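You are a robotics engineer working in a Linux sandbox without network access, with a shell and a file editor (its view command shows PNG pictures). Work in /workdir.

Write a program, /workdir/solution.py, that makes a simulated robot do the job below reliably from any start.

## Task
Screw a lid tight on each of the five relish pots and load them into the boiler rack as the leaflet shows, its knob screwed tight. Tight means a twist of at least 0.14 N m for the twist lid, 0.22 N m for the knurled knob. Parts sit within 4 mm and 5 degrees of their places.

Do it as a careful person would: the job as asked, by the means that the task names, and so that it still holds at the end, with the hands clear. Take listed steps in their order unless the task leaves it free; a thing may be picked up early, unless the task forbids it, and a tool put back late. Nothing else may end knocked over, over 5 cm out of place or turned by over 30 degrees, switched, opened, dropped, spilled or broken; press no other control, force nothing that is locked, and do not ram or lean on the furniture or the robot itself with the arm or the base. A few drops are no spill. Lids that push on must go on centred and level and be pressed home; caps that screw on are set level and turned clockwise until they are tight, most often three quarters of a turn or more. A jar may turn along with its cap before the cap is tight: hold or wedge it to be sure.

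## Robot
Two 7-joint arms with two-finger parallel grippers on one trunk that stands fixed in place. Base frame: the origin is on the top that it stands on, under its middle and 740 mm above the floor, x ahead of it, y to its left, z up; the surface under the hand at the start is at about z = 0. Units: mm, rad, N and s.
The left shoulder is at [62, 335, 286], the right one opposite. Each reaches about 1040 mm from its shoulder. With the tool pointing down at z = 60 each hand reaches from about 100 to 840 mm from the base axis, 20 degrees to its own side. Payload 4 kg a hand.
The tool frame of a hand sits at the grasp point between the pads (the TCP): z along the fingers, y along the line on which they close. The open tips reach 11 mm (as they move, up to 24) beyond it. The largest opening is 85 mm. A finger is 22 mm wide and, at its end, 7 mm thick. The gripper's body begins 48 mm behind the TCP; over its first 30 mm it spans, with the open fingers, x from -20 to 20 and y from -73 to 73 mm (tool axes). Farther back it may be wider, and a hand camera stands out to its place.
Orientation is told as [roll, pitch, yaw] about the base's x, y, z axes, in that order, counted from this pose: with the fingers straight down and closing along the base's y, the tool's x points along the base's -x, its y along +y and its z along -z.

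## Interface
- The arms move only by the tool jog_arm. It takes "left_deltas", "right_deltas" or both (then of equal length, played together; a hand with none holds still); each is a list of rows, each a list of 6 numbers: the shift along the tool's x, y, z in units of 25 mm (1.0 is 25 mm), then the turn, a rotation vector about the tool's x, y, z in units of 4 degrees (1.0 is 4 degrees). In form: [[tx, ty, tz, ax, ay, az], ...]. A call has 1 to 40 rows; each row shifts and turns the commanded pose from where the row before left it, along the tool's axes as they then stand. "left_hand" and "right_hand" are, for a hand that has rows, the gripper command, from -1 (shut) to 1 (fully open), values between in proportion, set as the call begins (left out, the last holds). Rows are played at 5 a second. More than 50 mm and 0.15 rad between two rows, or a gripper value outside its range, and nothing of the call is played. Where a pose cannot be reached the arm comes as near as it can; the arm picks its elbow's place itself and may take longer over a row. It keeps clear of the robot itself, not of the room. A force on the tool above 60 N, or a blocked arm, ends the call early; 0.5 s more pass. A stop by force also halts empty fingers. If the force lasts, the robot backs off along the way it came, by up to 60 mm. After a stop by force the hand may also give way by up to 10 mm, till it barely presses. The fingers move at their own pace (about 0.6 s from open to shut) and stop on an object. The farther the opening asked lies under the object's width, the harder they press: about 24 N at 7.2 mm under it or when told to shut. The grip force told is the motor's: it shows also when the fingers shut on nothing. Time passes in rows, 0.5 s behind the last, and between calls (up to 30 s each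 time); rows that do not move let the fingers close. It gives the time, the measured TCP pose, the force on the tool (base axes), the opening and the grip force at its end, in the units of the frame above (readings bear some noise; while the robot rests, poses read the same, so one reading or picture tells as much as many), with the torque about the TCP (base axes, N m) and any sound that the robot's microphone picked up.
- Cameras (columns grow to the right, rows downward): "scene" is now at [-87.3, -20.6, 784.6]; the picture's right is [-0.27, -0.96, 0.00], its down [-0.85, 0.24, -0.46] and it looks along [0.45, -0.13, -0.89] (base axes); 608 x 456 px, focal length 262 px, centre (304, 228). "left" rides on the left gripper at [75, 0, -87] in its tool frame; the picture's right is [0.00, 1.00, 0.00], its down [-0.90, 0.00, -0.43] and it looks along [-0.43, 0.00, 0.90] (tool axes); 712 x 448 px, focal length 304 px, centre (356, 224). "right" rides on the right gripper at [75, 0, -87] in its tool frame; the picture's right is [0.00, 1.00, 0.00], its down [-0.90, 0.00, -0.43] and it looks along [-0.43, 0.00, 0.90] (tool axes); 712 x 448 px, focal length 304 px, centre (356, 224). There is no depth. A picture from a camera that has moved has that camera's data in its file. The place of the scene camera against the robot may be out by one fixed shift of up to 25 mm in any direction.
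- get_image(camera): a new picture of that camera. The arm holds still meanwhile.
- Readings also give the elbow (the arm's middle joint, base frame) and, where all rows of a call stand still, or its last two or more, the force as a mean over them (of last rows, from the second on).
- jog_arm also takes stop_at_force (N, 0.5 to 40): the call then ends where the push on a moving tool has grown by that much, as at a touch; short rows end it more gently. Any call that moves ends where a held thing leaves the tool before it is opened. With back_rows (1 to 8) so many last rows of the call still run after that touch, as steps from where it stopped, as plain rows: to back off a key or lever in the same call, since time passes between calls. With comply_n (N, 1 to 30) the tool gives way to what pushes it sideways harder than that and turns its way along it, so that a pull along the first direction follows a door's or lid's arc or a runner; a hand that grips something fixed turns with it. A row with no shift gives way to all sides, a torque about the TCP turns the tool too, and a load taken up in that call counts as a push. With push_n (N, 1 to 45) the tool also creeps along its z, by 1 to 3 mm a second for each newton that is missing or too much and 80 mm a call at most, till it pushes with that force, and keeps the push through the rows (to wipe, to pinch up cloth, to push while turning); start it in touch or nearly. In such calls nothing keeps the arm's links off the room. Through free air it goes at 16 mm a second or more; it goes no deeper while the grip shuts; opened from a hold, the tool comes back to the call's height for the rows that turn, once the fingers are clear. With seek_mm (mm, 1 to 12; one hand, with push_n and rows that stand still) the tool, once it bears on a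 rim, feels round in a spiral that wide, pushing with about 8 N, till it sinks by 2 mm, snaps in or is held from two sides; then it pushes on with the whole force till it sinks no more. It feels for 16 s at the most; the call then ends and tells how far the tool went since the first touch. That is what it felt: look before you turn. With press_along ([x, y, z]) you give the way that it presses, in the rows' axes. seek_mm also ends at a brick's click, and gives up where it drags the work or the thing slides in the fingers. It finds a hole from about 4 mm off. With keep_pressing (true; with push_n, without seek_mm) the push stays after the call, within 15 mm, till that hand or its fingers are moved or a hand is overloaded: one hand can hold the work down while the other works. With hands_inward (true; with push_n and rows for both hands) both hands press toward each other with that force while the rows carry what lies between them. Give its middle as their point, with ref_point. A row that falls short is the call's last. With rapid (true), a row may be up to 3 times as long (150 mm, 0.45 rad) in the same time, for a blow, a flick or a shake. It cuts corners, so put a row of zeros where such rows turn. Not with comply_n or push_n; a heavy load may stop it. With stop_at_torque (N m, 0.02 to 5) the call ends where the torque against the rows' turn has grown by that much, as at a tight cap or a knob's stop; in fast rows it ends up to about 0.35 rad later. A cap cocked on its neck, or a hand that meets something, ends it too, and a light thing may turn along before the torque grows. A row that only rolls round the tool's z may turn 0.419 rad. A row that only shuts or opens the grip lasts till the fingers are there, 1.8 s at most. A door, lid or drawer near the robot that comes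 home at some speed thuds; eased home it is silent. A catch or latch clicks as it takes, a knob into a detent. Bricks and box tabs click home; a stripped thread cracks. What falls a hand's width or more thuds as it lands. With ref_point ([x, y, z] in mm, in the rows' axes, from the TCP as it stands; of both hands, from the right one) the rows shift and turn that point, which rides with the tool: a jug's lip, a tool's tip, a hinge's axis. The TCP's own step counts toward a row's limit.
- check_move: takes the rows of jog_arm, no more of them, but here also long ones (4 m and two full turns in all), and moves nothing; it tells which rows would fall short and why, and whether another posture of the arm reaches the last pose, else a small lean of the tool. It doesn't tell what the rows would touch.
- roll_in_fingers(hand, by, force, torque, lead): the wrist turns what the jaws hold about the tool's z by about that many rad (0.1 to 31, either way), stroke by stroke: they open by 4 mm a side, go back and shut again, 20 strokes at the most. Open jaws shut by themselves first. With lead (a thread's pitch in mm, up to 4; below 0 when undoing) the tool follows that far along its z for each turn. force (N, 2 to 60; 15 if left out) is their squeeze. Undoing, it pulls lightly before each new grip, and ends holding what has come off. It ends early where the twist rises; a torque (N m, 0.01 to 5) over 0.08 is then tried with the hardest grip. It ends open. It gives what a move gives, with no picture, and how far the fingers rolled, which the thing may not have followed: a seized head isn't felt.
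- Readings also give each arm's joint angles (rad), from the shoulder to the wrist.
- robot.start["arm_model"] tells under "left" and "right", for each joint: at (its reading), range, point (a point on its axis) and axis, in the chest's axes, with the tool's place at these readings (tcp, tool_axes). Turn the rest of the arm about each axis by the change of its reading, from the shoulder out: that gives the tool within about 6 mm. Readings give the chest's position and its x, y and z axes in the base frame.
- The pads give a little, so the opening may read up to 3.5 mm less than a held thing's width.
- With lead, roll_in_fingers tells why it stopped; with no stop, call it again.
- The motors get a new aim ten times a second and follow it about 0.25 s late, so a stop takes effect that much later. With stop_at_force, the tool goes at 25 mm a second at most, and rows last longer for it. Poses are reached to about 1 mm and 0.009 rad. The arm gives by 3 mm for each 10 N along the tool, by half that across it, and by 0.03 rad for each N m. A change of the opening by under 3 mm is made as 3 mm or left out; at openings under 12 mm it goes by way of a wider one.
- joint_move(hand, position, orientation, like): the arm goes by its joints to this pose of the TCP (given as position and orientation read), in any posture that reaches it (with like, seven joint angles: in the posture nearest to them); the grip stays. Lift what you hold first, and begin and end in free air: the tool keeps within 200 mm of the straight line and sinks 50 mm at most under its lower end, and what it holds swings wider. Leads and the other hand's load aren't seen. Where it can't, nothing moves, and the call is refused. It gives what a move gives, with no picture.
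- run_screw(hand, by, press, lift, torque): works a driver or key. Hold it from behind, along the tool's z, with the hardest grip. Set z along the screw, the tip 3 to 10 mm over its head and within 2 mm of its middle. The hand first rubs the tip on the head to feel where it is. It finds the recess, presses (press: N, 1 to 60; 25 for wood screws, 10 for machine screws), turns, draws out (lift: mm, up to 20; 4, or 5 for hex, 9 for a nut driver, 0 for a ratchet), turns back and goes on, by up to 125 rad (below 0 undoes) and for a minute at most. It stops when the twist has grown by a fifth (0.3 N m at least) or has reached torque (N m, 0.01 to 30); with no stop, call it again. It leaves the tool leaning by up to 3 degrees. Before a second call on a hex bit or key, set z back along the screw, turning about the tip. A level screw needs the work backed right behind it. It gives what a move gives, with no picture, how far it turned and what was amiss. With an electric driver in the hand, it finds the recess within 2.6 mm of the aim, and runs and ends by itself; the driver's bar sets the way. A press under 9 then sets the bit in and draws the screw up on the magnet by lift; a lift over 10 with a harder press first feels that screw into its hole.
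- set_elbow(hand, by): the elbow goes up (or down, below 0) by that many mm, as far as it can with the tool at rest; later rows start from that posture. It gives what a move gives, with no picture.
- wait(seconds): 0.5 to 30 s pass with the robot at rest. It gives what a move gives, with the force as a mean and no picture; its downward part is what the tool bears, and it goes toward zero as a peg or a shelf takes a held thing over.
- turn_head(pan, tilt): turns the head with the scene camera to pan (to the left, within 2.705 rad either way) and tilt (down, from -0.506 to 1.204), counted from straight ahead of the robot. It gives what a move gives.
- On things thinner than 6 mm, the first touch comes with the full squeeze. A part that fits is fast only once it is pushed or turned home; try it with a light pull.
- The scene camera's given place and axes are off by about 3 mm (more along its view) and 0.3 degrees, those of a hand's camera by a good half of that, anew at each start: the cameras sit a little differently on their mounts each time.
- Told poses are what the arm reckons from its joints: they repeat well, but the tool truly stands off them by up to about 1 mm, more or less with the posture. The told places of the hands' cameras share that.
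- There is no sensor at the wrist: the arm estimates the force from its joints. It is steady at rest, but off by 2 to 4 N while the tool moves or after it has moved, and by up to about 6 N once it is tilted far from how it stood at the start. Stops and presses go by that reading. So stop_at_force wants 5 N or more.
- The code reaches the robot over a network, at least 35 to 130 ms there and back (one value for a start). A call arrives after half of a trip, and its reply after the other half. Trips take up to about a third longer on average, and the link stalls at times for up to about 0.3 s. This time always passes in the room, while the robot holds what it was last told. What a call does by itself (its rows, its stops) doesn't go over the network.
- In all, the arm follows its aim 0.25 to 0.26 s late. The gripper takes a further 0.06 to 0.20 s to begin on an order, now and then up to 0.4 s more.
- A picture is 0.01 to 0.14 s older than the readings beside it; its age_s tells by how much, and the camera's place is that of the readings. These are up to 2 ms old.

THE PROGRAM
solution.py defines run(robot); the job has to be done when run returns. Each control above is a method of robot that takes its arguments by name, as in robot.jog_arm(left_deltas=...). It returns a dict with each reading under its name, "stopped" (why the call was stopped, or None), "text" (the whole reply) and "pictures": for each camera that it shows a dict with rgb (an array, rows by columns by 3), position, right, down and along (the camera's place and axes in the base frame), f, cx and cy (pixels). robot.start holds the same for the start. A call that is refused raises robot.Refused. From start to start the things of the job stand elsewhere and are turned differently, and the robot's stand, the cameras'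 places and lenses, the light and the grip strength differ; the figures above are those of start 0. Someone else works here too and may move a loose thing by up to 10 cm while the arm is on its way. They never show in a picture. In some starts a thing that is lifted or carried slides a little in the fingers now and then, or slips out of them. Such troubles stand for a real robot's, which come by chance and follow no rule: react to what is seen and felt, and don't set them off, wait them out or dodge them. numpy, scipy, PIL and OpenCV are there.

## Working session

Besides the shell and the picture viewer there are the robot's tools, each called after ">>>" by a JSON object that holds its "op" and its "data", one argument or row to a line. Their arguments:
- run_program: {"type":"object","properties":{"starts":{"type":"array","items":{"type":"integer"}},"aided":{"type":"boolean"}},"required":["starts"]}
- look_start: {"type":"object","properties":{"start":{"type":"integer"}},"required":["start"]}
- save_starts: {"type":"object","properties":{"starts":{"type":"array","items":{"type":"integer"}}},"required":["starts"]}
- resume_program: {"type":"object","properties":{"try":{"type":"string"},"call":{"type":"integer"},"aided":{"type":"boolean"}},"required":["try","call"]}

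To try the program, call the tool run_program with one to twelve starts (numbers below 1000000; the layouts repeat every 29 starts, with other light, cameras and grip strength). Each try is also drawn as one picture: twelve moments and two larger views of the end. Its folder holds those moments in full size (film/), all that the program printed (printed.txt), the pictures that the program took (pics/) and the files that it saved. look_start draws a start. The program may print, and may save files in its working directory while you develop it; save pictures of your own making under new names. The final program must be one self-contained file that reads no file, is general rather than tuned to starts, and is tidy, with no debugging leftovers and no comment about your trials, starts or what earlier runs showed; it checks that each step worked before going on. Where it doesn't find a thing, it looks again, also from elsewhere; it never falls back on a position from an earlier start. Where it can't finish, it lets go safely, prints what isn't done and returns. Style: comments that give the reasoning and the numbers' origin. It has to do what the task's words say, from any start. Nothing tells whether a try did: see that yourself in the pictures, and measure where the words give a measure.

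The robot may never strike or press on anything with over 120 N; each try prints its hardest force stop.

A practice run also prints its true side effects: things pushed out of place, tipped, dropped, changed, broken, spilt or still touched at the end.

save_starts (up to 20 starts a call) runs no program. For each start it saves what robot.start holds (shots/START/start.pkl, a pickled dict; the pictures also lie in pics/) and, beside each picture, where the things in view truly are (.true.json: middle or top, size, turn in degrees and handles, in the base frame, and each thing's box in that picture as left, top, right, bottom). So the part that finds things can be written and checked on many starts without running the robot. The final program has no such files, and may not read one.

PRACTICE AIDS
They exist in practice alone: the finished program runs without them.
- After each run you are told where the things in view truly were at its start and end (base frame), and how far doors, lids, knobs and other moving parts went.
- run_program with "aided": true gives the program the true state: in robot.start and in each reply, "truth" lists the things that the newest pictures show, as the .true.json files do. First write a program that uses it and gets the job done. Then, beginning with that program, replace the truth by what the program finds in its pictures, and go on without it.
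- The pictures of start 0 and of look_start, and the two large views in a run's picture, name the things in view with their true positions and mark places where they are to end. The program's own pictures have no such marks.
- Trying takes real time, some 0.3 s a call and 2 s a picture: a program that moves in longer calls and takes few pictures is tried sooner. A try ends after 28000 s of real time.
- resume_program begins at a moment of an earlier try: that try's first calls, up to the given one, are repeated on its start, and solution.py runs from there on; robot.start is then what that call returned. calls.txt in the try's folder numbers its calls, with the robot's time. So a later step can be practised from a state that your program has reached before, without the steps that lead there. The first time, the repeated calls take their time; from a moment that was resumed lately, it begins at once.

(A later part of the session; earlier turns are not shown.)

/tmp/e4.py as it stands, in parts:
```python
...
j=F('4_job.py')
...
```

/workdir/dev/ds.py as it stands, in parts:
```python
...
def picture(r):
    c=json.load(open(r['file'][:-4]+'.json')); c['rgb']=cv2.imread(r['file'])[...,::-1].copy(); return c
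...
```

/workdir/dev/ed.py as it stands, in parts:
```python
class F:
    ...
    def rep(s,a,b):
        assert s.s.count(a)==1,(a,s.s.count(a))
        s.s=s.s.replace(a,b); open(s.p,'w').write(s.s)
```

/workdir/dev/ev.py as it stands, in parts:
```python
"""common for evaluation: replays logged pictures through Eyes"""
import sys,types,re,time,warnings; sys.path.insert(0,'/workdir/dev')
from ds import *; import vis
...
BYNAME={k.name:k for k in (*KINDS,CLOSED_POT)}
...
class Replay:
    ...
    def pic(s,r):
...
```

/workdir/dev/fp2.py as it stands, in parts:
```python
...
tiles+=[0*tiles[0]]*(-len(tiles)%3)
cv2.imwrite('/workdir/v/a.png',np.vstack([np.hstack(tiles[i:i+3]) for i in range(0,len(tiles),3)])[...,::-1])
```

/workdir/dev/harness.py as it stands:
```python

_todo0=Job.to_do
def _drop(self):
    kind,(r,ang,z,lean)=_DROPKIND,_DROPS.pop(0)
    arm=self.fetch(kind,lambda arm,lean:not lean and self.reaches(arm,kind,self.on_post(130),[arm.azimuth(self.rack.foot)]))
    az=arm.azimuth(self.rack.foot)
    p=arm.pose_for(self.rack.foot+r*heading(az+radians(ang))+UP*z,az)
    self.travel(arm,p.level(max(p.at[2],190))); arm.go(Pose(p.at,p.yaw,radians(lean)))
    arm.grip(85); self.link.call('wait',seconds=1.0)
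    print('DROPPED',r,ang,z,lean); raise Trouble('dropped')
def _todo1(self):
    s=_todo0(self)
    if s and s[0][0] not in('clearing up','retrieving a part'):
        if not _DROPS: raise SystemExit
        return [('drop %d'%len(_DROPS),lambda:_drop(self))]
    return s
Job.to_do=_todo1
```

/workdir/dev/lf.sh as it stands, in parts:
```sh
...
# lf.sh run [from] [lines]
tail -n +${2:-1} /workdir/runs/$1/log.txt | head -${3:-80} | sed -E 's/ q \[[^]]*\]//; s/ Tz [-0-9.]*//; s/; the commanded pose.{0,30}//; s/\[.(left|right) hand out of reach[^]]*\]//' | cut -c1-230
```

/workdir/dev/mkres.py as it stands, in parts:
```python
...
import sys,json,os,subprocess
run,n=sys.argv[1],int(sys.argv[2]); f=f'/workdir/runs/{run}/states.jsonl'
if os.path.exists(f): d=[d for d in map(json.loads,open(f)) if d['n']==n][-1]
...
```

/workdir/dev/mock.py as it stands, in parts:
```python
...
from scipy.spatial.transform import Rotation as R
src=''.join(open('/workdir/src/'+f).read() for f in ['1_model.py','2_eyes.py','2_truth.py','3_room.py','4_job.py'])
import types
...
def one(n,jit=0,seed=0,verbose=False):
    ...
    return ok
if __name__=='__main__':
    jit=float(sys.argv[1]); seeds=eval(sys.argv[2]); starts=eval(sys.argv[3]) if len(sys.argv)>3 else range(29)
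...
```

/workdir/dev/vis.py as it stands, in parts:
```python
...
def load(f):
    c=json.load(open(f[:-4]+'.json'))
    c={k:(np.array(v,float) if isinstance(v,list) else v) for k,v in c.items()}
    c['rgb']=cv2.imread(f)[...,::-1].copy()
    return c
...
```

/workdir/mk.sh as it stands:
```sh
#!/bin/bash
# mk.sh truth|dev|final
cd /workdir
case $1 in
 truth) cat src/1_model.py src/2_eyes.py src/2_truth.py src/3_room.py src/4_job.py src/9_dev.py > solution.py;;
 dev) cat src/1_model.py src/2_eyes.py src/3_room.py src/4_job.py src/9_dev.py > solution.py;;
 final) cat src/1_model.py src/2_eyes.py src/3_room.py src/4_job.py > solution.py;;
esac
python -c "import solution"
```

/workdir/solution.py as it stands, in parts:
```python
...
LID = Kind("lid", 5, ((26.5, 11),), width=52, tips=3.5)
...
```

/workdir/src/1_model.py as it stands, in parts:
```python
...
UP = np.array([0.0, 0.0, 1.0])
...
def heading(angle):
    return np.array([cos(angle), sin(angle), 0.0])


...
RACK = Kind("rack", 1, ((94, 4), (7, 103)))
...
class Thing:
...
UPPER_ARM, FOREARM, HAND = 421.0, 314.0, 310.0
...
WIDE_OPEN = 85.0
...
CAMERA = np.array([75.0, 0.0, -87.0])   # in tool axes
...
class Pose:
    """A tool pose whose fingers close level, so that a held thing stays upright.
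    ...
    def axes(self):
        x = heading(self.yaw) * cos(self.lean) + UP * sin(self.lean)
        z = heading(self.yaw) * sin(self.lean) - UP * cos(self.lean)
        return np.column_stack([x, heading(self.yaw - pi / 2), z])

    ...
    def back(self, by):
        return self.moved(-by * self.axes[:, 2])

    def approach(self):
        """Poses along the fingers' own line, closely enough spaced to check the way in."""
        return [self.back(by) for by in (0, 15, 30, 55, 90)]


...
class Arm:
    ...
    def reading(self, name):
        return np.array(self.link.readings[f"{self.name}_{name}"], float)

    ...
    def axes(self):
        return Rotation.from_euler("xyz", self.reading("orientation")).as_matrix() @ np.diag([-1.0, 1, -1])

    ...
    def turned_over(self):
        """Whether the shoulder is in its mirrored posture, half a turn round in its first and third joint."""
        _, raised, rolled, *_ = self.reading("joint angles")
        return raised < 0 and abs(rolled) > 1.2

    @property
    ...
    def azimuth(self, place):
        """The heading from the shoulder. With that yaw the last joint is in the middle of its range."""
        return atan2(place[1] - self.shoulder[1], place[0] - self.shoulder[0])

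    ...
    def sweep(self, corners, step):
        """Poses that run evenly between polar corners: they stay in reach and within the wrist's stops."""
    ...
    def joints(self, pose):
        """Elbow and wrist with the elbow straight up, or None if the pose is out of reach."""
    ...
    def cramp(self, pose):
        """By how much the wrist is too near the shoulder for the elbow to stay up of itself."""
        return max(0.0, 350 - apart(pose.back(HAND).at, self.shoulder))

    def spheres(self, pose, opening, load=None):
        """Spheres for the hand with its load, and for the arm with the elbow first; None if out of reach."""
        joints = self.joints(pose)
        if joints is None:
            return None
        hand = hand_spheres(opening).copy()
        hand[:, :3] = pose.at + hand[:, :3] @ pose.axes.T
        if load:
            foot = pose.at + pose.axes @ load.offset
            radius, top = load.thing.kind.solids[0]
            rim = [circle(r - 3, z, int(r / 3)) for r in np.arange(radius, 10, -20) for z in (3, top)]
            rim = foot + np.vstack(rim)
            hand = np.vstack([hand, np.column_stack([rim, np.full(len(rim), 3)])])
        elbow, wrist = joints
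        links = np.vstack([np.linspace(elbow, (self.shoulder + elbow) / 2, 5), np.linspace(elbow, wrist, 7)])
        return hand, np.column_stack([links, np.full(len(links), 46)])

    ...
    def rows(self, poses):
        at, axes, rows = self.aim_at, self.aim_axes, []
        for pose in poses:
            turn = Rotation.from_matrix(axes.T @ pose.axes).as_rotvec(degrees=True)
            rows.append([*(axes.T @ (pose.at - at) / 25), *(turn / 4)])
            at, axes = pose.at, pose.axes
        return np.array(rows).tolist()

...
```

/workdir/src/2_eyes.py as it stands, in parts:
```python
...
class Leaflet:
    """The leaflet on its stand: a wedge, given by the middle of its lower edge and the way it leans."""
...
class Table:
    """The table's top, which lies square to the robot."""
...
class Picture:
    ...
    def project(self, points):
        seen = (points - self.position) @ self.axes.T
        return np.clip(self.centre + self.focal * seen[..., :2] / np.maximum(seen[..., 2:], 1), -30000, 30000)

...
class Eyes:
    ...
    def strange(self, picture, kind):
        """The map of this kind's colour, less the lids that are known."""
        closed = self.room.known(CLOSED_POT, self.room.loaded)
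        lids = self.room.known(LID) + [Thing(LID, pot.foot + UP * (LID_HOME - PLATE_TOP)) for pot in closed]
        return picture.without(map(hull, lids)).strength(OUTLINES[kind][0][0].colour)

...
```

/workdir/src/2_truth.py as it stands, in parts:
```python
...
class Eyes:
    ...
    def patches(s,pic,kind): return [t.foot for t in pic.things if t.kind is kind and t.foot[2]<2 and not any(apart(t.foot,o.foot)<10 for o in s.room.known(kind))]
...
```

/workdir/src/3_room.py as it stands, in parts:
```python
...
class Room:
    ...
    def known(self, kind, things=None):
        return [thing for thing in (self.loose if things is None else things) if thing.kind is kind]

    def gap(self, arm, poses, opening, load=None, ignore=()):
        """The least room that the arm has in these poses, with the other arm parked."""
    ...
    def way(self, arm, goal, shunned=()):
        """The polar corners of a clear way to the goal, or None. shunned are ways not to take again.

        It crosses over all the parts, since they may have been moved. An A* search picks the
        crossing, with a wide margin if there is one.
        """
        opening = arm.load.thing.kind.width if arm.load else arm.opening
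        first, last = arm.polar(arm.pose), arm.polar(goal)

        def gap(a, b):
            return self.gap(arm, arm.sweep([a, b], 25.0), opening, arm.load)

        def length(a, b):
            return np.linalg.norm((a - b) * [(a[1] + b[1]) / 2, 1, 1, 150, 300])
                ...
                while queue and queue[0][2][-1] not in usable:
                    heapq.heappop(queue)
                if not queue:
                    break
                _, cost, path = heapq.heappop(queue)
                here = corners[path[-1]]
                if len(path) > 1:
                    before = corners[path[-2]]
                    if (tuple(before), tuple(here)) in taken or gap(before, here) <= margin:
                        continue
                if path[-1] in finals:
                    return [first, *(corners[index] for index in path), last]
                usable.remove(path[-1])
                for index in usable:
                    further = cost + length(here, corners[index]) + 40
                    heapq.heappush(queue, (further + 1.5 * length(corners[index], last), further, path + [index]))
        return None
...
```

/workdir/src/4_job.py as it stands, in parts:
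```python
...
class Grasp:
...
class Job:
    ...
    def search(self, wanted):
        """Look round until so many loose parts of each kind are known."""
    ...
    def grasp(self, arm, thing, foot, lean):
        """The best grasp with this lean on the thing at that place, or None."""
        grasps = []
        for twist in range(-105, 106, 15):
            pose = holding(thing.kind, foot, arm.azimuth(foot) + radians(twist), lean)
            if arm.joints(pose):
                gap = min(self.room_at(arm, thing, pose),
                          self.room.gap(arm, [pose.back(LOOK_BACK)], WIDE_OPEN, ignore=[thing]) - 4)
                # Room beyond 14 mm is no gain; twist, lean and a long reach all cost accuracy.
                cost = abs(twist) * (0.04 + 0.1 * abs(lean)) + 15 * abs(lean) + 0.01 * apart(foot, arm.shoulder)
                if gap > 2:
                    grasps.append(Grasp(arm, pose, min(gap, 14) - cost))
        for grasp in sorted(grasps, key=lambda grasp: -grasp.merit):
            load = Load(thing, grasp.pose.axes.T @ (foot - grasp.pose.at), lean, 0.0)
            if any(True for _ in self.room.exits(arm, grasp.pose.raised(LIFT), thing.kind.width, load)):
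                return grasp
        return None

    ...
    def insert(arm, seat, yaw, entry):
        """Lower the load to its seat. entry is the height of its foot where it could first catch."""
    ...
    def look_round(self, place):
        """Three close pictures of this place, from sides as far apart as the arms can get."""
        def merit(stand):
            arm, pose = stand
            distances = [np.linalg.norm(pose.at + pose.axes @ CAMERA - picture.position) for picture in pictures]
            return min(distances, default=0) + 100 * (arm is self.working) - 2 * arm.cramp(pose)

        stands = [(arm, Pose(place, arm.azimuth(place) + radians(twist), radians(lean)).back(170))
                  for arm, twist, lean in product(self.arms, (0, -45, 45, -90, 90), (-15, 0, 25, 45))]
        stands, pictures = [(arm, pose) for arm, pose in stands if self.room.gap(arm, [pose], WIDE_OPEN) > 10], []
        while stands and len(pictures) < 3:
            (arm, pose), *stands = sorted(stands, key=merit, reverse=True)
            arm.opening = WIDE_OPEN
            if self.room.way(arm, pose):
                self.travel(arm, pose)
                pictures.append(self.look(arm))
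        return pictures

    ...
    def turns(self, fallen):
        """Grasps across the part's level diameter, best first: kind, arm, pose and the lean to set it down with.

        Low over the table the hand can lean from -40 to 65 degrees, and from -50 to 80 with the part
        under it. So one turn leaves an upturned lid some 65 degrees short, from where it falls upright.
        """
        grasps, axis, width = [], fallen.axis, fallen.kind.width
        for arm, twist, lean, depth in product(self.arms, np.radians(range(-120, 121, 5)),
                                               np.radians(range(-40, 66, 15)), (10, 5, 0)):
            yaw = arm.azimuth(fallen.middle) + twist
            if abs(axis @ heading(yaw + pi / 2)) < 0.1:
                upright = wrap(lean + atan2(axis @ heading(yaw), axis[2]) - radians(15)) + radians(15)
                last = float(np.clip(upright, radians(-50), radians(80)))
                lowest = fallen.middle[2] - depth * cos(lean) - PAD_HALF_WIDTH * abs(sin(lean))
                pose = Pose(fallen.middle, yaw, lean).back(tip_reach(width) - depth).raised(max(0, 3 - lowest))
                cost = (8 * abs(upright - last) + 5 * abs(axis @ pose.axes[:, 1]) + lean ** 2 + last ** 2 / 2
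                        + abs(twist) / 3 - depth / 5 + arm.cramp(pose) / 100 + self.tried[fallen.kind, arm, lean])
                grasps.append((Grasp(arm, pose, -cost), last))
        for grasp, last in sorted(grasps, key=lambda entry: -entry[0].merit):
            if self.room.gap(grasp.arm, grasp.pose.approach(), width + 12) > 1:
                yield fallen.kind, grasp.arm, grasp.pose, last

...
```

>>> {"op": "resume_program", "data": {
  "try": "030_start136",
  "call": 485,
  "aided": true
}}

```text
start 136: the program ran to its end; ended at 1008 s after 139 calls; force stops 0; side effects: none; picture: runs/037_start136/film.png
truly, at the start (base frame, mm): boiler rack middle [477.0, 80.0, 52.0], turned -179.0 degrees; ring divider middle [43.0, 158.0, 26.0], turned -12.0 degrees; relish pot middle [631.0, 5.0, 34.0], turned 174.0 degrees; relish pot middle [718.0, 260.0, 34.0], turned 125.0 degrees; relish pot middle [774.0, 62.0, 34.0], turned 58.0 degrees; relish pot middle [762.0, -102.0, 34.0], turned 64.0 degrees; relish pot middle [627.0, 255.0, 34.0], turned -52.0 degrees; clamp disc middle [946.0, -1.0, 9.0], turned -166.0 degrees; twist lid middle [315.0, 116.0, 6.0], turned 100.0 degrees; twist lid middle [193.0, 77.0, 6.0], turned -16.0 degrees; twist lid middle [284.0, 195.0, 6.0], turned 176.0 degrees; twist lid middle [188.0, -151.0, 6.0], turned 27.0 degrees; twist lid middle [326.0, -3.0, 6.0], turned -149.0 degrees; knurled knob middle [249.0, -1.0, 17.0], turned 106.0 degrees; leaflet middle [472.0, -214.0, 133.0], turned -177.0 degrees
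truly, at the end (base frame, mm): boiler rack middle [477.0, 81.0, 52.0], turned -179.0 degrees; ring divider middle [472.0, 83.0, 30.0], turned -109.0 degrees; relish pot middle [511.0, 36.0, 38.0], turned -60.0 degrees; relish pot middle [478.0, 136.0, 38.0], turned 62.0 degrees; relish pot middle [426.0, 99.0, 38.0], turned 91.0 degrees; relish pot middle [444.0, 36.0, 38.0], turned 102.0 degrees; relish pot middle [531.0, 99.0, 38.0], turned -6.0 degrees; clamp disc middle [946.0, -1.0, 9.0], turned -166.0 degrees; twist lid middle [511.0, 36.0, 69.0], turned 3.0 degrees; twist lid middle [426.0, 99.0, 69.0], turned -45.0 degrees; twist lid middle [478.0, 136.0, 69.0], turned 133.0 degrees; twist lid middle [660.0, 86.0, 6.0], turned 87.0 degrees; twist lid middle [531.0, 99.0, 69.0], turned 101.0 degrees; knurled knob middle [249.0, -1.0, 17.0], turned 106.0 degrees; leaflet middle [472.0, -214.0, 133.0], turned -177.0 degrees
drop 8: dropped
retrieving a part: the right arm stopped in row 8 (right hand): the arm was blocked (upper arm on something outside); the commanded pose is now the measured one
retrieving a part: the right arm stopped in row 6 (right hand): the arm was blocked; the commanded pose is now the measured one
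clearing up: the right arm stopped in row 3 (right hand): the arm was blocked (upper arm on something outside); the commanded pose is now the measured one
clearing up: the right arm stopped in row 3 (right hand): the arm was blocked; the commanded pose is now the measured one
clearing up: the right arm stopped in row 3 (right hand): the arm was blocked (upper arm on something outside); the commanded pose is now the measured one
clearing up: the right arm stopped in row 3 (right hand): the arm was blocked (upper arm on something outside); the commanded pose is now the measured one
clearing up: the right arm stopped in row 3 (right hand): the arm was blocked (upper arm on something outside); the commanded pose is now the measured one
clearing up: the right arm stopped in row 3 (right hand): the arm was blocked (upper arm on something outside); the commanded pose is now the measured one
clearing up: the right arm stopped in row 3 (right hand): the arm was blocked (upper arm on something outside); the commanded pose is now the measured one
clearing up: the right arm stopped in row 3 (right hand): the arm was blocked (upper arm on something outside); the commanded pose is now the measured one
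drawing back: the right arm stopped in row 3 (right hand): the arm was blocked (upper arm on something outside); the commanded pose is now the measured one
Not done: clearing up, retrieving a part, setting the lids, setting the disc, setting the knob, tightening the knob
```

```bash
cd /workdir && grep -n "=====\|>>>\|FALLEN\|END" runs/037_start136/log.txt | cut -c1-230 | head -14; grep -n "blocked" runs/037_start136/log.txt | head -3 | cut -c1-100; python - <<'E'
import json
d=[json.loads(l) for l in open('/workdir/runs/037_start136/states.jsonl')][0]
print(d['table'],d['leaflet'],d['parking'])
E
awk 'NR>=14 && NR<=75' runs/037_start136/log.txt | grep -v "MEAS\|RACK\|LOAD" | sed -E 's/ Tz [-0-9.]*//; s/ F \[[^]]*\]//; s/; the commanded pose.{0,30}//' | cut -c1-210
```

```text
1:===== drop 8 call 0 real 0 cpu 1
17:>>> DROPPED 56 20 175 0
18:>>> drop 8: dropped
19:===== clearing up call 15 real 48 cpu 3
33:===== retrieving a part call 23 real 76 cpu 3
44:    FALLEN lid True at [547.0, 64.0, 75.0] [0.38, 0.98, 0.03] middle [539.9, 71.7, 79.7] tilt 177 way -176 bottom 73.6 cpu 2 []
74:    FALLEN lid True at [661.0, 88.0, 10.0] [1.0, 0.99, 0.05] middle [658.8, 87.0, 3.6] tilt 179 way 34 bottom -2.1 cpu 1 [([660.0, 86.0, 6.0], 0)]
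77:>>> retrieving a part: the right arm stopped in row 8 (right hand): the arm was blocked (upper arm on something outside); the commanded pose is now the measured one
78:===== clearing up call 74 real 223 cpu 11
91:===== retrieving a part call 81 real 238 cpu 12
123:>>> retrieving a part: the right arm stopped in row 6 (right hand): the arm was blocked; the commanded pose is now the measured one
124:===== clearing up call 120 real 317 cpu 14
126:>>> clearing up: the right arm stopped in row 3 (right hand): the arm was blocked (upper arm on something outside); the commanded pose is now the measured one
127:===== clearing up call 122 real 320 cpu 14
76:74 935.0 r  feels_upright/travel/park/take_way dz-171 a-17  [465.9, -173.9, 393.8] F [-1.8, -0.6,
77:>>> retrieving a part: the right arm stopped in row 8 (right hand): the arm was blocked (upper ar
122:120 994.6 r  /find_fallen/views/travel/take_way dz70 a10  [472.9, -253.1, 333.4] F [-1.7, 0.1, -
[[-120.0, -420.0], [1090.0, 440.0]] [[471.75, -113.625, 0.0], -1.5161901136331821] {'left': [[404.39695907392695, 490.5949394614658, 400.0], 0.4363323129985824], 'right': [[464.06782693794065, -182.93133836996245, 400.0], 0.3490658503988659]}
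13 830.2 l  _drop/go dz-0 a-0  [535.8, 71.1, 198.8] w 52.1 21.7 q [0.6, 0.6, 0.2, 1.3, -0.1, 1.2, 0.1]   
14 831.7 l  _drop/grip dz0 a0 {'left_hand': 1.0} [536.0, 71.2, 199.2] w 85.1 0.0 q [0.6, 0.6, 0.2, 1.3, -0.1, 1.2, 0.1]  ['heard: thud'] 
15 833.3 r wait _drop dz0 a0 {'seconds': 1.0} [464.3, -183.6, 399.4] w 85.1 0.1 q [0.4, 0.3, 0.2, 1.2, -0.0, 1.6, 0.0]   
>>> DROPPED 56 20 175 0
>>> drop 8: dropped
===== clearing up call 15 real 48 cpu 3
17 839.4 l  put_aside/put_down/travel/take_way dz155 a47  [161.4, -139.0, 44.9] w 85.1 0.1 q [1.3, 0.7, -0.0, 1.7, 0.1, 0.7, -0.0]   
18 842.5 l  recover/put_aside/put_down/feel dz24 a-0 {'stop_at_force': 7} [161.4, -138.7, 19.8] w 85.1 0.0 q [1.3, 0.8, -0.0, 1.7, 0.1, 0.6, -0.1]   
19 843.9 l  ver/put_aside/put_down/let_go/grip dz0 a0 {'left_hand': 0.6} [161.3, -138.6, 19.7] w 68.4 0.0 q [1.3, 0.8, -0.0, 1.7, 0.1, 0.6, -0.1]   
20 845.7 l  recover/put_aside/put_down/go dz-90 a-0  [161.5, -138.4, 110.1] w 68.4 0.1 q [1.3, 0.6, -0.1, 1.7, 0.0, 0.8, -0.0]   
22 850.0 l  recover/take_stock/travel/take_way dz-90 a-47  [480.3, 82.2, 200.0] w 68.4 0.1 q [0.7, 0.5, 0.2, 1.5, -0.1, 1.1, 0.1]   
23 PIC left recover/take_stock/look_at_rack/look
===== retrieving a part call 23 real 76 cpu 3
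24 851.6 l  retrieve/find_fallen/grip dz0 a0 {'left_hand': 1.0} [480.3, 82.2, 200.1] w 85.1 0.2 q [0.7, 0.5, 0.2, 1.5, -0.1, 1.1, 0.1]   
25 PIC left retrieve/find_fallen/look
27 854.2 l  _fallen/look_round/travel/take_way dz-45 a-2  [547.3, 63.3, 245.3] w 85.1 0.0 q [0.6, 0.6, 0.2, 1.2, -0.1, 1.4, 0.1]   
28 PIC left retrieve/find_fallen/look_round/look
30 858.2 l  _fallen/look_round/travel/take_way dz8 a-41  [432.1, 30.0, 195.6] w 85.1 0.0 q [1.9, 0.8, 1.2, 2.0, 0.1, 0.5, -1.3]   
31 860.9 l set_e k_round/travel/take_way/lift_elbow dz0 a0 {'by': 300} [432.4, 30.2, 195.7] w 85.1 0.1 q [1.4, 0.5, 0.4, 2.0, 0.9, 0.8, -2.1]  ['left hand out of reach, approached as far as the arm can: row 1']
32 PIC left retrieve/find_fallen/look_round/look
34 867.2 l  _fallen/look_round/travel/take_way dz6 a64  [513.7, 178.9, 194.9] w 85.1 0.0 q [-0.9, 0.8, -1.1, 1.9, 3.1, -0.5, -1.8]   
35 870.5 l set_e k_round/travel/take_way/lift_elbow dz0 a0 {'by': 300} [514.1, 178.8, 194.7] w 85.1 0.0 q [-0.2, 0.5, -0.1, 2.0, 2.1, -0.9, -0.9]  ['left hand out of reach, approached as far as the arm can: row
36 PIC left retrieve/find_fallen/look_round/look
    FALLEN lid True at [547.0, 64.0, 75.0] [0.38, 0.98, 0.03] middle [539.9, 71.7, 79.7] tilt 177 way -176 bottom 73.6 cpu 2 []
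38 878.3 l  rieve/turn_up/travel/park/take_way dz-293 a-89  [403.9, 490.1, 400.4] w 85.1 0.1 q [0.1, 0.2, 0.7, 1.4, 3.0, -1.6, -3.0]   
40 880.8 r  retrieve/turn_up/travel/take_way dz112 a-32 {'right_hand': 0.51} [516.3, -70.3, 289.2] w 64.0 0.0 q [0.5, 0.5, -0.0, 1.2, -0.0, 1.3, 0.4]   
41 883.0 r  retrieve/turn_up/travel/take_way dz117 a-32  [538.7, 63.3, 179.7] w 64.4 0.1 q [0.6, 0.8, -0.2, 1.1, 0.1, 1.2, 0.8]   
42 884.4 r  retrieve/turn_up/go dz40 a-0  [538.9, 66.1, 139.6] w 64.4 0.1 q [0.6, 0.8, -0.2, 1.1, 0.1, 1.1, 0.8]   L(538,70,74 y137 t0)
43 888.0 r  retrieve/turn_up/take_hold/feel dz50 a-0 {'stop_at_force': 7} [539.4, 70.7, 90.6] w 64.0 0.0 q [0.6, 0.9, -0.2, 1.2, 0.1, 1.0, 0.8]   L(538,70,74 y137 t0)
44 889.7 r  retrieve/turn_up/take_hold/grip dz0 a0 {'right_hand': -1.0} [539.6, 71.9, 93.2] w 52.4 21.8 q [0.6, 0.9, -0.2, 1.2, 0.1, 1.0, 0.8]   L(540,70,74 y137 t0)
45 891.7 r  retrieve/turn_up/go dz-37 a-0  [540.6, 69.6, 128.0] w 52.4 21.3 q [0.6, 0.9, -0.2, 1.1, 0.1, 1.1, 0.8]   L(541,67,109 y136 t0)
47 894.2 r  e/turn_up/put_down/travel/take_way dz-35 a25  [580.8, 65.2, 163.6] w 52.4 21.8 q [0.6, 0.9, -0.0, 0.9, 0.0, 1.2, 0.4]   
48 896.4 r  e/turn_up/put_down/travel/take_way dz56 a25  [637.6, 70.1, 111.1] w 52.4 20.9 q [0.6, 1.1, 0.1, 0.7, -0.1, 1.2, 0.0]   L(636,69,92 y86 t0)
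49 898.0 r  e/turn_up/put_down/travel/take_way dz74 a-0  [660.4, 86.6, 39.4] w 52.4 22.1 q [0.6, 1.2, 0.1, 0.6, -0.1, 1.2, 0.0]   L(659,85,20 y86 t0)
50 901.2 r  retrieve/turn_up/put_down/feel dz24 a-0 {'stop_at_force': 7} [661.4, 86.9, 20.5] w 52.4 21.6 q [0.6, 1.3, 0.1, 0.6, -0.1, 1.2, 0.0] STOP stopped in row 12 (right hand): the force on the tool changed
51 902.6 r  rieve/turn_up/put_down/let_go/grip dz0 a0 {'right_hand': 0.6} [661.4, 86.9, 20.4] w 68.4 0.2 q [0.6, 1.3, 0.1, 0.6, -0.1, 1.2, 0.0]   L(660,86,0 y87 t0)
52 904.4 r  retrieve/turn_up/put_down/go dz-90 a0  [654.6, 81.7, 110.6] w 68.4 0.1 q [0.6, 1.1, 0.1, 0.6, -0.1, 1.3, 0.0]   L(660,86,0 y87 t0)
53 905.6 r  retrieve/find_fallen/grip dz0 a0 {'right_hand': 1.0} [654.6, 81.6, 110.4] w 85.1 0.0 q [0.6, 1.1, 0.1, 0.6, -0.1, 1.3, 0.0]   L(660,86,0 y87 t0)
54 PIC right retrieve/find_fallen/look
56 908.6 r  _fallen/look_round/travel/take_way dz-65 a-0  [601.6, 47.2, 164.4] w 85.1 0.1 q [0.6, 0.7, 0.1, 1.5, -0.1, 0.6, 0.1]   
57 PIC right retrieve/find_fallen/look_round/look
59 911.6 r  _fallen/look_round/travel/take_way dz-16 a-27  [628.8, -8.4, 168.8] w 85.1 0.1 q [-0.1, 0.8, -0.7, 1.5, -0.1, 0.4, 1.0]   
60 913.8 r set_e k_round/travel/take_way/lift_elbow dz0 a0 {'by': 300} [628.7, -8.4, 168.7] w 85.1 0.0 q [0.1, 0.7, -0.2, 1.6, -0.8, 0.6, 1.5]  ['right hand out of reach, approached as far as the arm can: row 1
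61 915.6 r  _fallen/look_round/travel/take_way dz16 a-9  [639.0, -30.9, 129.9] w 85.1 0.0 q [-0.0, 0.9, -0.4, 1.5, -0.8, 0.7, 1.8]   
62 916.7 r set_e k_round/travel/take_way/lift_elbow dz0 a0 {'by': 300} [639.0, -30.8, 130.1] w 85.1 0.1 q [0.0, 0.9, -0.3, 1.5, -0.9, 0.7, 1.9]  ['right hand out of reach, approached as far as the arm can: row 
63 PIC right retrieve/find_fallen/look_round/look
65 919.7 r  _fallen/look_round/travel/take_way dz1 a18  [613.9, 11.3, 158.6] w 85.1 0.0 q [0.0, 0.7, -0.5, 1.8, -1.3, 0.1, 1.9]   
66 921.3 r set_e k_round/travel/take_way/lift_elbow dz0 a0 {'by': 300} [614.0, 11.4, 158.5] w 85.1 0.1 q [0.3, 0.7, -0.1, 1.8, -1.6, 0.3, 2.0]  ['right hand out of reach, approached as far as the arm can: row 1
67 923.8 r  _fallen/look_round/travel/take_way dz15 a27  [573.1, 71.0, 142.9] w 85.1 0.1 q [1.3, 0.8, 0.7, 1.8, -2.7, 0.0, 2.1]   
68 924.7 r set_e k_round/travel/take_way/lift_elbow dz0 a0 {'by': 300} [573.1, 70.9, 142.6] w 85.1 0.1 q [1.3, 0.8, 0.7, 1.8, -2.7, 0.0, 2.1]  ['right hand out of reach, approached as far as the arm can: row 1'
69 926.7 r  _fallen/look_round/travel/take_way dz-10 a18  [542.2, 109.1, 129.8] w 85.1 0.0 q [1.4, 0.9, 0.6, 1.5, -2.6, -0.6, 1.5]   P(531,99,4 y-6 t0) L(531,99,63 y101 t0)
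70 928.2 r set_e k_round/travel/take_way/lift_elbow dz0 a0 {'by': 300} [542.3, 109.2, 130.2] w 85.1 0.0 q [1.3, 0.9, 0.3, 1.5, -2.4, -0.7, 1.3]  ['right hand out of reach, approached as far as the arm can: row 
71 PIC right retrieve/find_fallen/look_round/look
    FALLEN lid True at [661.0, 88.0, 10.0] [1.0, 0.99, 0.05] middle [658.8, 87.0, 3.6] tilt 179 way 34 bottom -2.1 cpu 1 [([660.0, 86.0, 6.0], 0)]
73 932.2 r  feels_upright/travel/park/take_way dz-91 a-10  [525.8, -23.0, 241.7] w 85.1 0.1 q [0.6, 0.4, -0.2, 1.7, -2.6, -0.8, 2.1]   
```

View /workdir/runs/037_start136/film.png

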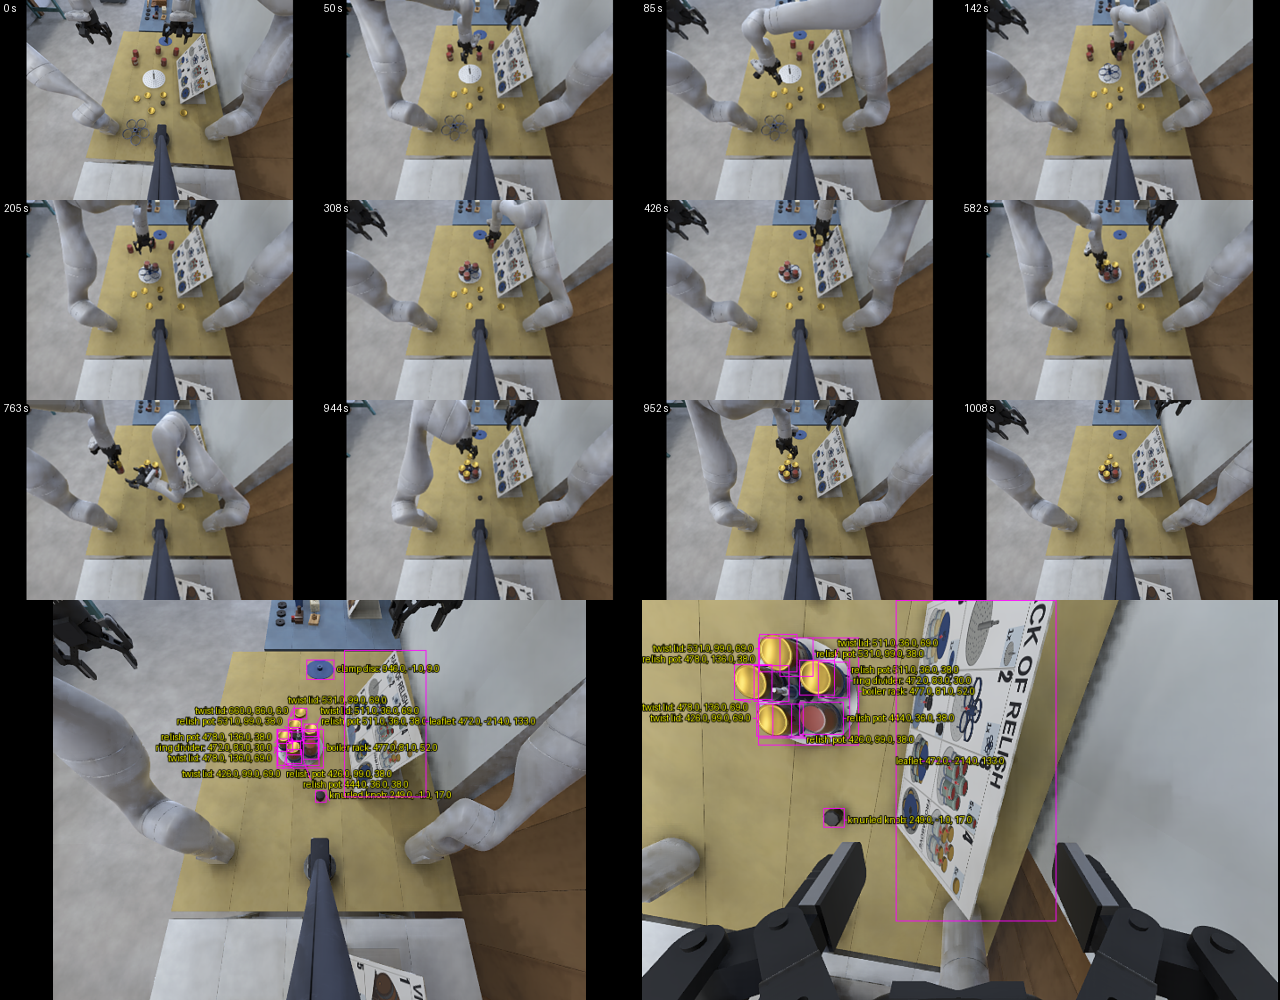

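```bash
cd /workdir && python - <<'E'
import re,glob,pickle
for f in sorted(glob.glob('runs/0[23][0-9]_*/log.txt')):
    if f<'runs/024': continue
    m=0;who=''
    for l in open(f):
        g=re.search(r' q \[([^]]*)\]',l)
        if g:
            q=[float(x) for x in g.group(1).split(',')]
            if abs(q[4])>m and 'begin' not in l: m=abs(q[4]); who=l.split()[0]+' '+' '.join(l.split()[2:5])+str(q)
    if m>1.3: print(f[5:17],m,who[:130])
s=pickle.load(open(sorted(glob.glob('shots/*/start.pkl'))[0],'rb'))
print([j['range'] for j in s['arm_model']['left']['joints']] if 'joints' in s['arm_model']['left'] else s['arm_model']['left'].keys())
print(sorted(round(pickle.load(open(p,'rb'))[h+'_joint angles'][4],1) for p in glob.glob('shots/*/start.pkl') for h in('left','right')))
E
```

```text
026_start117 2.9 322 r set_e ghten_lid/park/take_way/lift_elbow[-1.2, 0.3, -1.0, 1.4, -2.9, -1.6, 2.9]
026_start119 3.1 502 r tighten_lid/take_way dz201[-2.2, -1.0, -3.0, 2.4, -3.1, 1.8, 3.1]
028_start141 3.0 1010 r set_e ck/travel/park/take_way/lift_elbow[0.3, 0.2, 0.9, 1.4, 3.0, -1.6, -3.0]
036_start121 3.1 58 l tighten_lid/travel/take_way dz-18[-0.2, 0.1, -0.5, 2.0, -3.1, -1.0, 1.2]
037_start136 3.1 34 l _fallen/look_round/travel/take_way dz6[-0.9, 0.8, -1.1, 1.9, 3.1, -0.5, -1.8]
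dict_keys(['at', 'range', 'point', 'axis', 'slides', 'tcp', 'tool_axes'])
[-0.4, -0.4, -0.4, -0.4, -0.1, 0.0, -0.0, -0.0, -0.0, -0.0, 0.0, 0.0, -0.0, -0.0, 0.1, 0.1, 0.1, 0.1, 0.1, 0.1, 0.1, 0.1, 0.1, 0.1, 0.1, 0.1, 0.2, 0.2, 0.2, 0.2, 0.2, 0.2, 0.2, 0.2, 0.2, 0.2, 0.2, 0.2, 0.3, 0.3, 0.3, 0.3, 0.3, 0.3, 0.4, 0.5, 0.5, 0.5, 0.5, 0.5, 0.5, 0.5, 0.5, 0.6, 0.6, 0.7, 0.7, 0.7]
```

```bash
cd /workdir && python - <<'E'
import sys; sys.path.insert(0,'dev')
from ed import F
f=F('1_model.py')
f.rep('''        """Whether the shoulder is in its mirrored posture, half a turn round in its first and third joint."""
        _, raised, rolled, *_ = self.reading("joint angles")
        return raised < 0 and abs(rolled) > 1.2
''','''        """Whether the shoulder or the wrist is in its mirrored posture, half a turn round in two joints."""
        _, raised, upper_roll, _, fore_roll, *_ = self.reading("joint angles")
        return (raised < 0 and abs(upper_roll) > 1.2) or abs(fore_roll) > 2
''')
f.rep('''    def spheres(self, pose, opening, load=None):''','''    def winds(self, pose):
        """Whether the wrist would bend more to the side than down, from where it may turn over."""
        elbow, wrist = self.joints(pose)
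        side, along = heading(self.azimuth(wrist) + pi / 2), pose.axes[:, 2]
        return abs(along @ side) > max(0.1, 2 * along @ np.cross(side, wrist - elbow) / FOREARM)

    def spheres(self, pose, opening, load=None):''')
f=F('3_room.py')
f.rep('''        def gap(a, b):
            return self.gap(arm, arm.sweep([a, b], 25.0), opening, arm.load)
''','''        def clears(a, b, margin):
            poses = arm.sweep([a, b], 25.0)
            return self.gap(arm, poses, opening, arm.load) > margin and (margin < 0 or not any(map(arm.winds, poses)))
''')
f.rep('''in taken or gap(before, here) <= margin:''','''in taken or not clears(before, here, margin):''')
f.rep('''        crossing, with a wide margin if there is one.
''','''        crossing, with a wide margin and without winding the wrist if there is such a one.
''')
f=F('4_job.py')
f.rep('''                    grasps.append(Grasp(arm, pose, min(gap, 14) - cost))''','''                    grasps.append(Grasp(arm, pose, min(gap, 14) - cost - 20 * arm.winds(pose)))''')
f.rep('''        """Three close pictures of this place, from sides as far apart as the arms can get."""
        def merit(stand):
            arm, pose = stand
            distances = [np.linalg.norm(pose.at + pose.axes @ CAMERA - picture.position) for picture in pictures]
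            return min(distances, default=0) + 100 * (arm is self.working) - 2 * arm.cramp(pose)

        stands = [(arm, Pose(place, arm.azimuth(place) + radians(twist), radians(lean)).back(170))
                  for arm, twist, lean in product(self.arms, (0, -45, 45, -90, 90), (-15, 0, 25, 45))]
        stands, pictures = [(arm, pose) for arm, pose in stands if self.room.gap(arm, [pose], WIDE_OPEN) > 10], []
''','''        """Three close pictures of this place, from sides as far apart as the arms can get."""
        def merit(stand):
            arm, pose = stand
            distances = [np.linalg.norm(pose.at + pose.axes @ CAMERA - picture.position) for picture in pictures]
            return min(distances, default=0) + 100 * (arm is self.working) - 2 * arm.cramp(pose) - 100 * pose.lean

        # So far ahead of the place and beside it, the camera still has it in view and clear of the fingers.
        stands, pictures, offsets = [], [], (70, -50, 30 + 110j, 30 - 110j, -50 + 100j, -50 - 100j)
        for arm, offset, lean in product(self.arms, offsets, np.radians([0, 25, 45])):
            aim = place + abs(offset) * heading(arm.azimuth(place) + np.angle(offset))
            pose = Pose(aim, arm.azimuth(aim), lean).back(140)
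            if self.room.gap(arm, [pose], WIDE_OPEN) > 10:
                stands.append((arm, pose))
''')
f.rep('''            if self.room.gap(grasp.arm, grasp.pose.approach(), width + 12) > 1:
''','''            if self.room.gap(grasp.arm, grasp.pose.approach(), width + 12) > 1 and not grasp.arm.winds(grasp.pose):
''')
E
sed -i 's/    arm.grip(85); self.link.call/    arm.grip(85); arm.load=None; self.lost=kind; self.link.call/' dev/harness.py
cat dev/pm.sh; dev/pm.sh 0 "[0]" 2>&1 | tail -32 | cut -c1-160
```

```text
#!/bin/bash
cd /workdir
export OMP_NUM_THREADS=1 OPENBLAS_NUM_THREADS=1
(timeout 560 python dev/mock.py "$1" "$2" "range(0,29,2)" > /tmp/m0 2>&1 &
timeout 560 python dev/mock.py "$1" "$2" "range(1,29,2)" > /tmp/m1 2>&1; wait)
cat /tmp/m0 /tmp/m1 | sort -n | cut -c1-330
0 0 OK t1002 c563 p87 cpu25 divR potR potR potR potL potR lidL lidR lidR-20* lidR lidR-30* lidR lidR-30* lidR disR knoR []
1 0 OK t913 c517 p78 cpu21 divR potL potL potL-20 potL potL lidL lidL lidL lidL lidL disL knoR []
2 0 OK t1017 c610 p84 cpu22 divR potL potL12 potR12 potL12 potL42* potL lidL lidL lidL lidL lidL disR50* disL knoL []
3 0 OK t983 c597 p84 cpu22 divR24 potR potR potR potR potR-20 lidR lidR lidR lidR12* lidR lidL12* lidL disL-10 knoL []
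4 0 OK t1002 c599 p84 cpu23 divR34* divR-20 potR potR potR potR potL lidR lidR lidR12* lidR lidR lidR disR knoL []
5 0 OK t978 c540 p81 cpu24 divR-10 potL potL potR potR potR lidL lidR lidL-10* lidL lidR lidL disL knoR []
6 0 OK t936 c564 p82 cpu22 divL-20 potL potL potL potL12 potL42* potL lidL lidL lidL lidL lidL disL42* disL knoL []
7 0 OK t991 c552 p84 cpu24 divR potR potR potL potL-10 potR-20 lidR lidL lidL lidR-30* lidR lidR-10* lidR disL knoR []
8 0 OK t974 c547 p84 cpu24 divR potL-20 potL potL potL potL-10 lidL lidL lidR lidR-30* lidR lidR-10* lidR disL knoL []
9 0 OK t996 c584 p78 cpu23 divL-10 potL potL potL potL potL lidL lidR lidR lidR lidL disL24 knoL []
10 0 OK t1024 c626 p90 cpu29 divR42* divR potR potR potR-10 potL-10 potL lidR lidR lidR lidR12* lidR lidR12* lidR disR knoR12* knoR []
11 0 OK t943 c524 p78 cpu22 divR-10 potR potR potR potL potR-10 lidR lidL lidL lidR lidR disL knoR []
12 0 OK t931 c521 p78 cpu22 divR potR potR potL potL-20 potL lidL lidL lidL lidR lidR disL knoR []
13 0 OK t949 c528 p78 cpu23 divR-10 potL potL-10 potL-10 potR24 potL-20 lidR lidR lidR lidL lidR disL knoR []
14 0 OK t995 c600 p81 cpu23 divR potR potL potL potL12 potL12 lidL lidL lidL lidL lidR disR34* disR knoR []
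14 14
15 0 OK t936 c534 p81 cpu24 divR potR potR potL potR potL lidL lidL lidL lidL-20* lidL lidL disL knoL []
15 15
16 0 OK t1067 c637 p87 cpu24 divR34 potR potR potR potR-20 potL lidL lidL12* lidR lidL lidR lidR24* lidR disR knoL34* knoL []
17 0 OK t920 c519 p78 cpu22 divR potL potL-10 potL potL potL-10 lidL lidL lidL lidL lidR disL knoL []
18 0 OK t961 c537 p81 cpu23 divR potR potR potR potL potL-10 lidR lidL lidL lidR lidL disL knoR-30* knoR []
19 0 OK t968 c538 p81 cpu23 divR potR potR potL potL-10 potL-20 lidL lidL lidR lidR lidR-30* lidR disL-20 knoR []
20 0 OK t980 c588 p81 cpu23 divR potR potL potL12 potL potR12 lidR lidR lidL lidL lidL disL50* disL knoL []
21 0 OK t1043 c622 p87 cpu24 divR34* divR potR potR potR potL potL-10 lidR lidR lidR lidR12* lidR lidL24* lidR disR knoR []
22 0 OK t942 c523 p78 cpu21 divR potL potL potR-10 potL potL lidR lidR lidR lidR lidR disL knoL []
23 0 OK t1001 c602 p84 cpu23 divR potR potL potL12 potL potL34* potL lidL lidL lidL lidL lidL disR34* disL knoL []
24 0 OK t1012 c606 p84 cpu23 divR34* divR-10 potR potR potR potL potL lidL lidL lidR lidR lidR12* lidR disR knoR []
25 0 OK t1052 c628 p84 cpu23 divR42* divR-20 potR potR potR-10 potR potL lidL lidR lidR lidL lidR disL-20 knoL12* knoL []
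26 0 OK t967 c537 p81 cpu23 divR potL potL-10 potR-10 potL potR-30* potR lidR lidR lidR lidR lidR disL knoL []
27 0 OK t974 c537 p81 cpu23 divR potL potL potL-10 potL potR-10 lidR lidL lidR lidR-30* lidR lidL disL knoL []
28 0 OK t996 c590 p84 cpu24 divR34* divR potR potR potR potR-10 potR lidR lidR lidR lidL12* lidR lidR disR-20 knoR []
```

```bash
cd /workdir && python dev/mkres.py 030_start136 485 && cat dev/harness.py >> solution.py && cat >> solution.py <<'E'
_DROPKIND=LID
_DROPS=[(56,20,175,0),(22,0,175,0),(40,140,175,0),(70,250,175,0),(30,90,125,30),(14,200,175,0),(20,300,125,45),(25,45,125,0)]
E
python -c "import solution"
```

```text
(no output)
```

>>> {"op": "resume_program", "data": {
  "try": "030_start136",
  "call": 485,
  "aided": true
}}

```text
start 136: the program ran to its end; ended at 3187 s after 1652 calls; force stops 0; side effects: none; picture: runs/038_start136/film.png
truly, at the start (base frame, mm): boiler rack middle [477.0, 80.0, 52.0], turned -179.0 degrees; ring divider middle [43.0, 158.0, 26.0], turned -12.0 degrees; relish pot middle [631.0, 5.0, 34.0], turned 174.0 degrees; relish pot middle [718.0, 260.0, 34.0], turned 125.0 degrees; relish pot middle [774.0, 62.0, 34.0], turned 58.0 degrees; relish pot middle [762.0, -102.0, 34.0], turned 64.0 degrees; relish pot middle [627.0, 255.0, 34.0], turned -52.0 degrees; clamp disc middle [946.0, -1.0, 9.0], turned -166.0 degrees; twist lid middle [315.0, 116.0, 6.0], turned 100.0 degrees; twist lid middle [193.0, 77.0, 6.0], turned -16.0 degrees; twist lid middle [284.0, 195.0, 6.0], turned 176.0 degrees; twist lid middle [188.0, -151.0, 6.0], turned 27.0 degrees; twist lid middle [326.0, -3.0, 6.0], turned -149.0 degrees; knurled knob middle [249.0, -1.0, 17.0], turned 106.0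 degrees; leaflet middle [472.0, -214.0, 133.0], turned -177.0 degrees
truly, at the end (base frame, mm): boiler rack middle [477.0, 81.0, 52.0], turned -179.0 degrees; ring divider middle [472.0, 83.0, 30.0], turned -109.0 degrees; relish pot middle [511.0, 36.0, 38.0], turned -60.0 degrees; relish pot middle [478.0, 136.0, 38.0], turned 62.0 degrees; relish pot middle [426.0, 99.0, 38.0], turned 91.0 degrees; relish pot middle [444.0, 36.0, 38.0], turned 102.0 degrees; relish pot middle [531.0, 99.0, 38.0], turned -6.0 degrees; clamp disc middle [946.0, -1.0, 9.0], turned -166.0 degrees; twist lid middle [511.0, 36.0, 69.0], turned 3.0 degrees; twist lid middle [426.0, 99.0, 69.0], turned -45.0 degrees; twist lid middle [478.0, 136.0, 69.0], turned 133.0 degrees; twist lid middle [464.0, 119.0, 80.0], turned 68.0 degrees; twist lid middle [531.0, 99.0, 69.0], turned 101.0 degrees; knurled knob middle [249.0, -1.0, 17.0], turned 106.0 degrees; leaflet middle [472.0, -214.0, 133.0], turned -177.0 degrees
drop 8: dropped
drop 7: dropped
drop 6: dropped
retrieving a part: the lid is nowhere to be seen
drop 5: no lid is in sight
retrieving a part: the lid is nowhere to be seen
drop 4: no lid is in sight
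retrieving a part: the lid is nowhere to be seen
drop 3: no lid is in sight
retrieving a part: the lid is nowhere to be seen
drop 2: no lid is in sight
retrieving a part: the lid is nowhere to be seen
drop 1: no lid is in sight
retrieving a part: the lid is nowhere to be seen
```

```bash
cd /workdir && grep -n "=====\|>>>\|FALLEN\|END" runs/038_start136/log.txt | cut -c1-200 | head -24; python - <<'E'
import re
m=0
for l in open('runs/038_start136/log.txt'):
    g=re.search(r' q \[([^]]*)\]',l)
    if g: m=max(m,abs(float(g.group(1).split(',')[4])))
print('max q5',m)
E
```

```text
1:===== drop 8 call 0 real 0 cpu 0
17:>>> DROPPED 56 20 175 0
18:>>> drop 8: dropped
19:===== clearing up call 15 real 39 cpu 2
29:===== retrieving a part call 18 real 43 cpu 2
38:    FALLEN lid True at [546.0, 65.0, 75.0] [0.3, 0.98, 0.04] middle [538.6, 72.8, 78.1] tilt 178 way -47 bottom 72.3 cpu 2 []
62:    FALLEN lid True at [661.0, 88.0, 10.0] [1.0, 0.99, 0.03] middle [659.6, 86.7, 4.7] tilt 180 way -33 bottom -0.4 cpu 1 [([660.0, 86.0, 6.0], 0)]
71:===== drop 7 call 68 real 164 cpu 9
85:>>> DROPPED 22 0 175 0
86:>>> drop 7: dropped
87:===== clearing up call 81 real 194 cpu 10
97:===== retrieving a part call 84 real 198 cpu 10
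109:    FALLEN lid True at [485.0, 89.0, 75.0] [0.48, 0.99, 0.05] middle [491.3, 92.4, 90.3] tilt 148 way -128 bottom 72.5 cpu 1 [([491.0, 91.0, 92.0], 30)]
134:    FALLEN lid True at [510.0, 261.0, 10.0] [1.0, 0.99, 0.04] middle [510.2, 261.3, 4.2] tilt 179 way -45 bottom -1.1 cpu 1 [([510.0, 260.0, 6.0], 0)]
147:===== drop 6 call 142 real 341 cpu 17
162:>>> DROPPED 40 140 175 0
163:>>> drop 6: dropped
164:===== clearing up call 156 real 378 cpu 18
174:===== retrieving a part call 159 real 383 cpu 18
264:>>> retrieving a part: the lid is nowhere to be seen
265:===== clearing up call 283 real 624 cpu 30
281:===== drop 5 call 293 real 641 cpu 31
366:>>> drop 5: no lid is in sight
367:===== clearing up call 412 real 859 cpu 46
max q5 0.7
```

```bash
cd /workdir && cat > dev/str.py <<'E'
import sys,json; sys.path.insert(0,'/workdir/dev')
from ev import *
def setup(run):
    X=Replay(run); d=json.loads(open(f'/workdir/runs/{run}/states.jsonl').readline()); r=X.room
    r.table=Table(*d['table']); r.leaflet=Leaflet(np.array(d['leaflet'][0]),d['leaflet'][1])
    for k,v in d['shifts'].items(): X.eyes.shifts[k]=np.array(v)
    return X
def at(X,n):
    r=[r for r in X.R if r['n']==n][0]
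    th=[(Thing(BYNAME[t[0]],np.array(t[1]),t[2]),t[3]) for t in r['things']]
    X.room.loose=[t for t,l in th if not l]; X.room.loaded=[t for t,l in th if l]
    return X.pic(r),r
if __name__=='__main__':
    X=setup(sys.argv[1]); rows=[]
    for n in map(int,sys.argv[2:]):
        p,r=at(X,n); m=X.eyes.strange(p,LID); u,v=p.project(X.room.known(RACK)[0].foot+UP*70).astype(int)
        g=np.dstack([np.nan_to_num(m,nan=0)*255]*3).astype(np.uint8); g[np.isnan(m)]=(0,0,160)
        c=lambda im: cv2.resize(cv2.getRectSubPix(np.ascontiguousarray(im),(260,260),(float(u),float(v))),None,fx=1.7,fy=1.7)
        rows.append(np.vstack([c(p.rgb[...,::-1]),c(g)])); print(n,[q.round() for q in X.eyes.patches(p,LID)])
    cv2.imwrite('/workdir/v/a.png',np.hstack(rows))
E
sed -n 164,185p runs/038_start136/log.txt | grep PIC; python dev/str.py 038_start136 159 161
```

```text
159 PIC left recover/take_stock/look_at_rack/look
161 PIC left retrieve/find_fallen/look
163 PIC scene retrieve/find_fallen/views/from_head
165 PIC scene retrieve/find_fallen/views/from_head
167 PIC scene retrieve/find_fallen/views/from_head
170 PIC left retrieve/find_fallen/views/look
159 []
161 []
```

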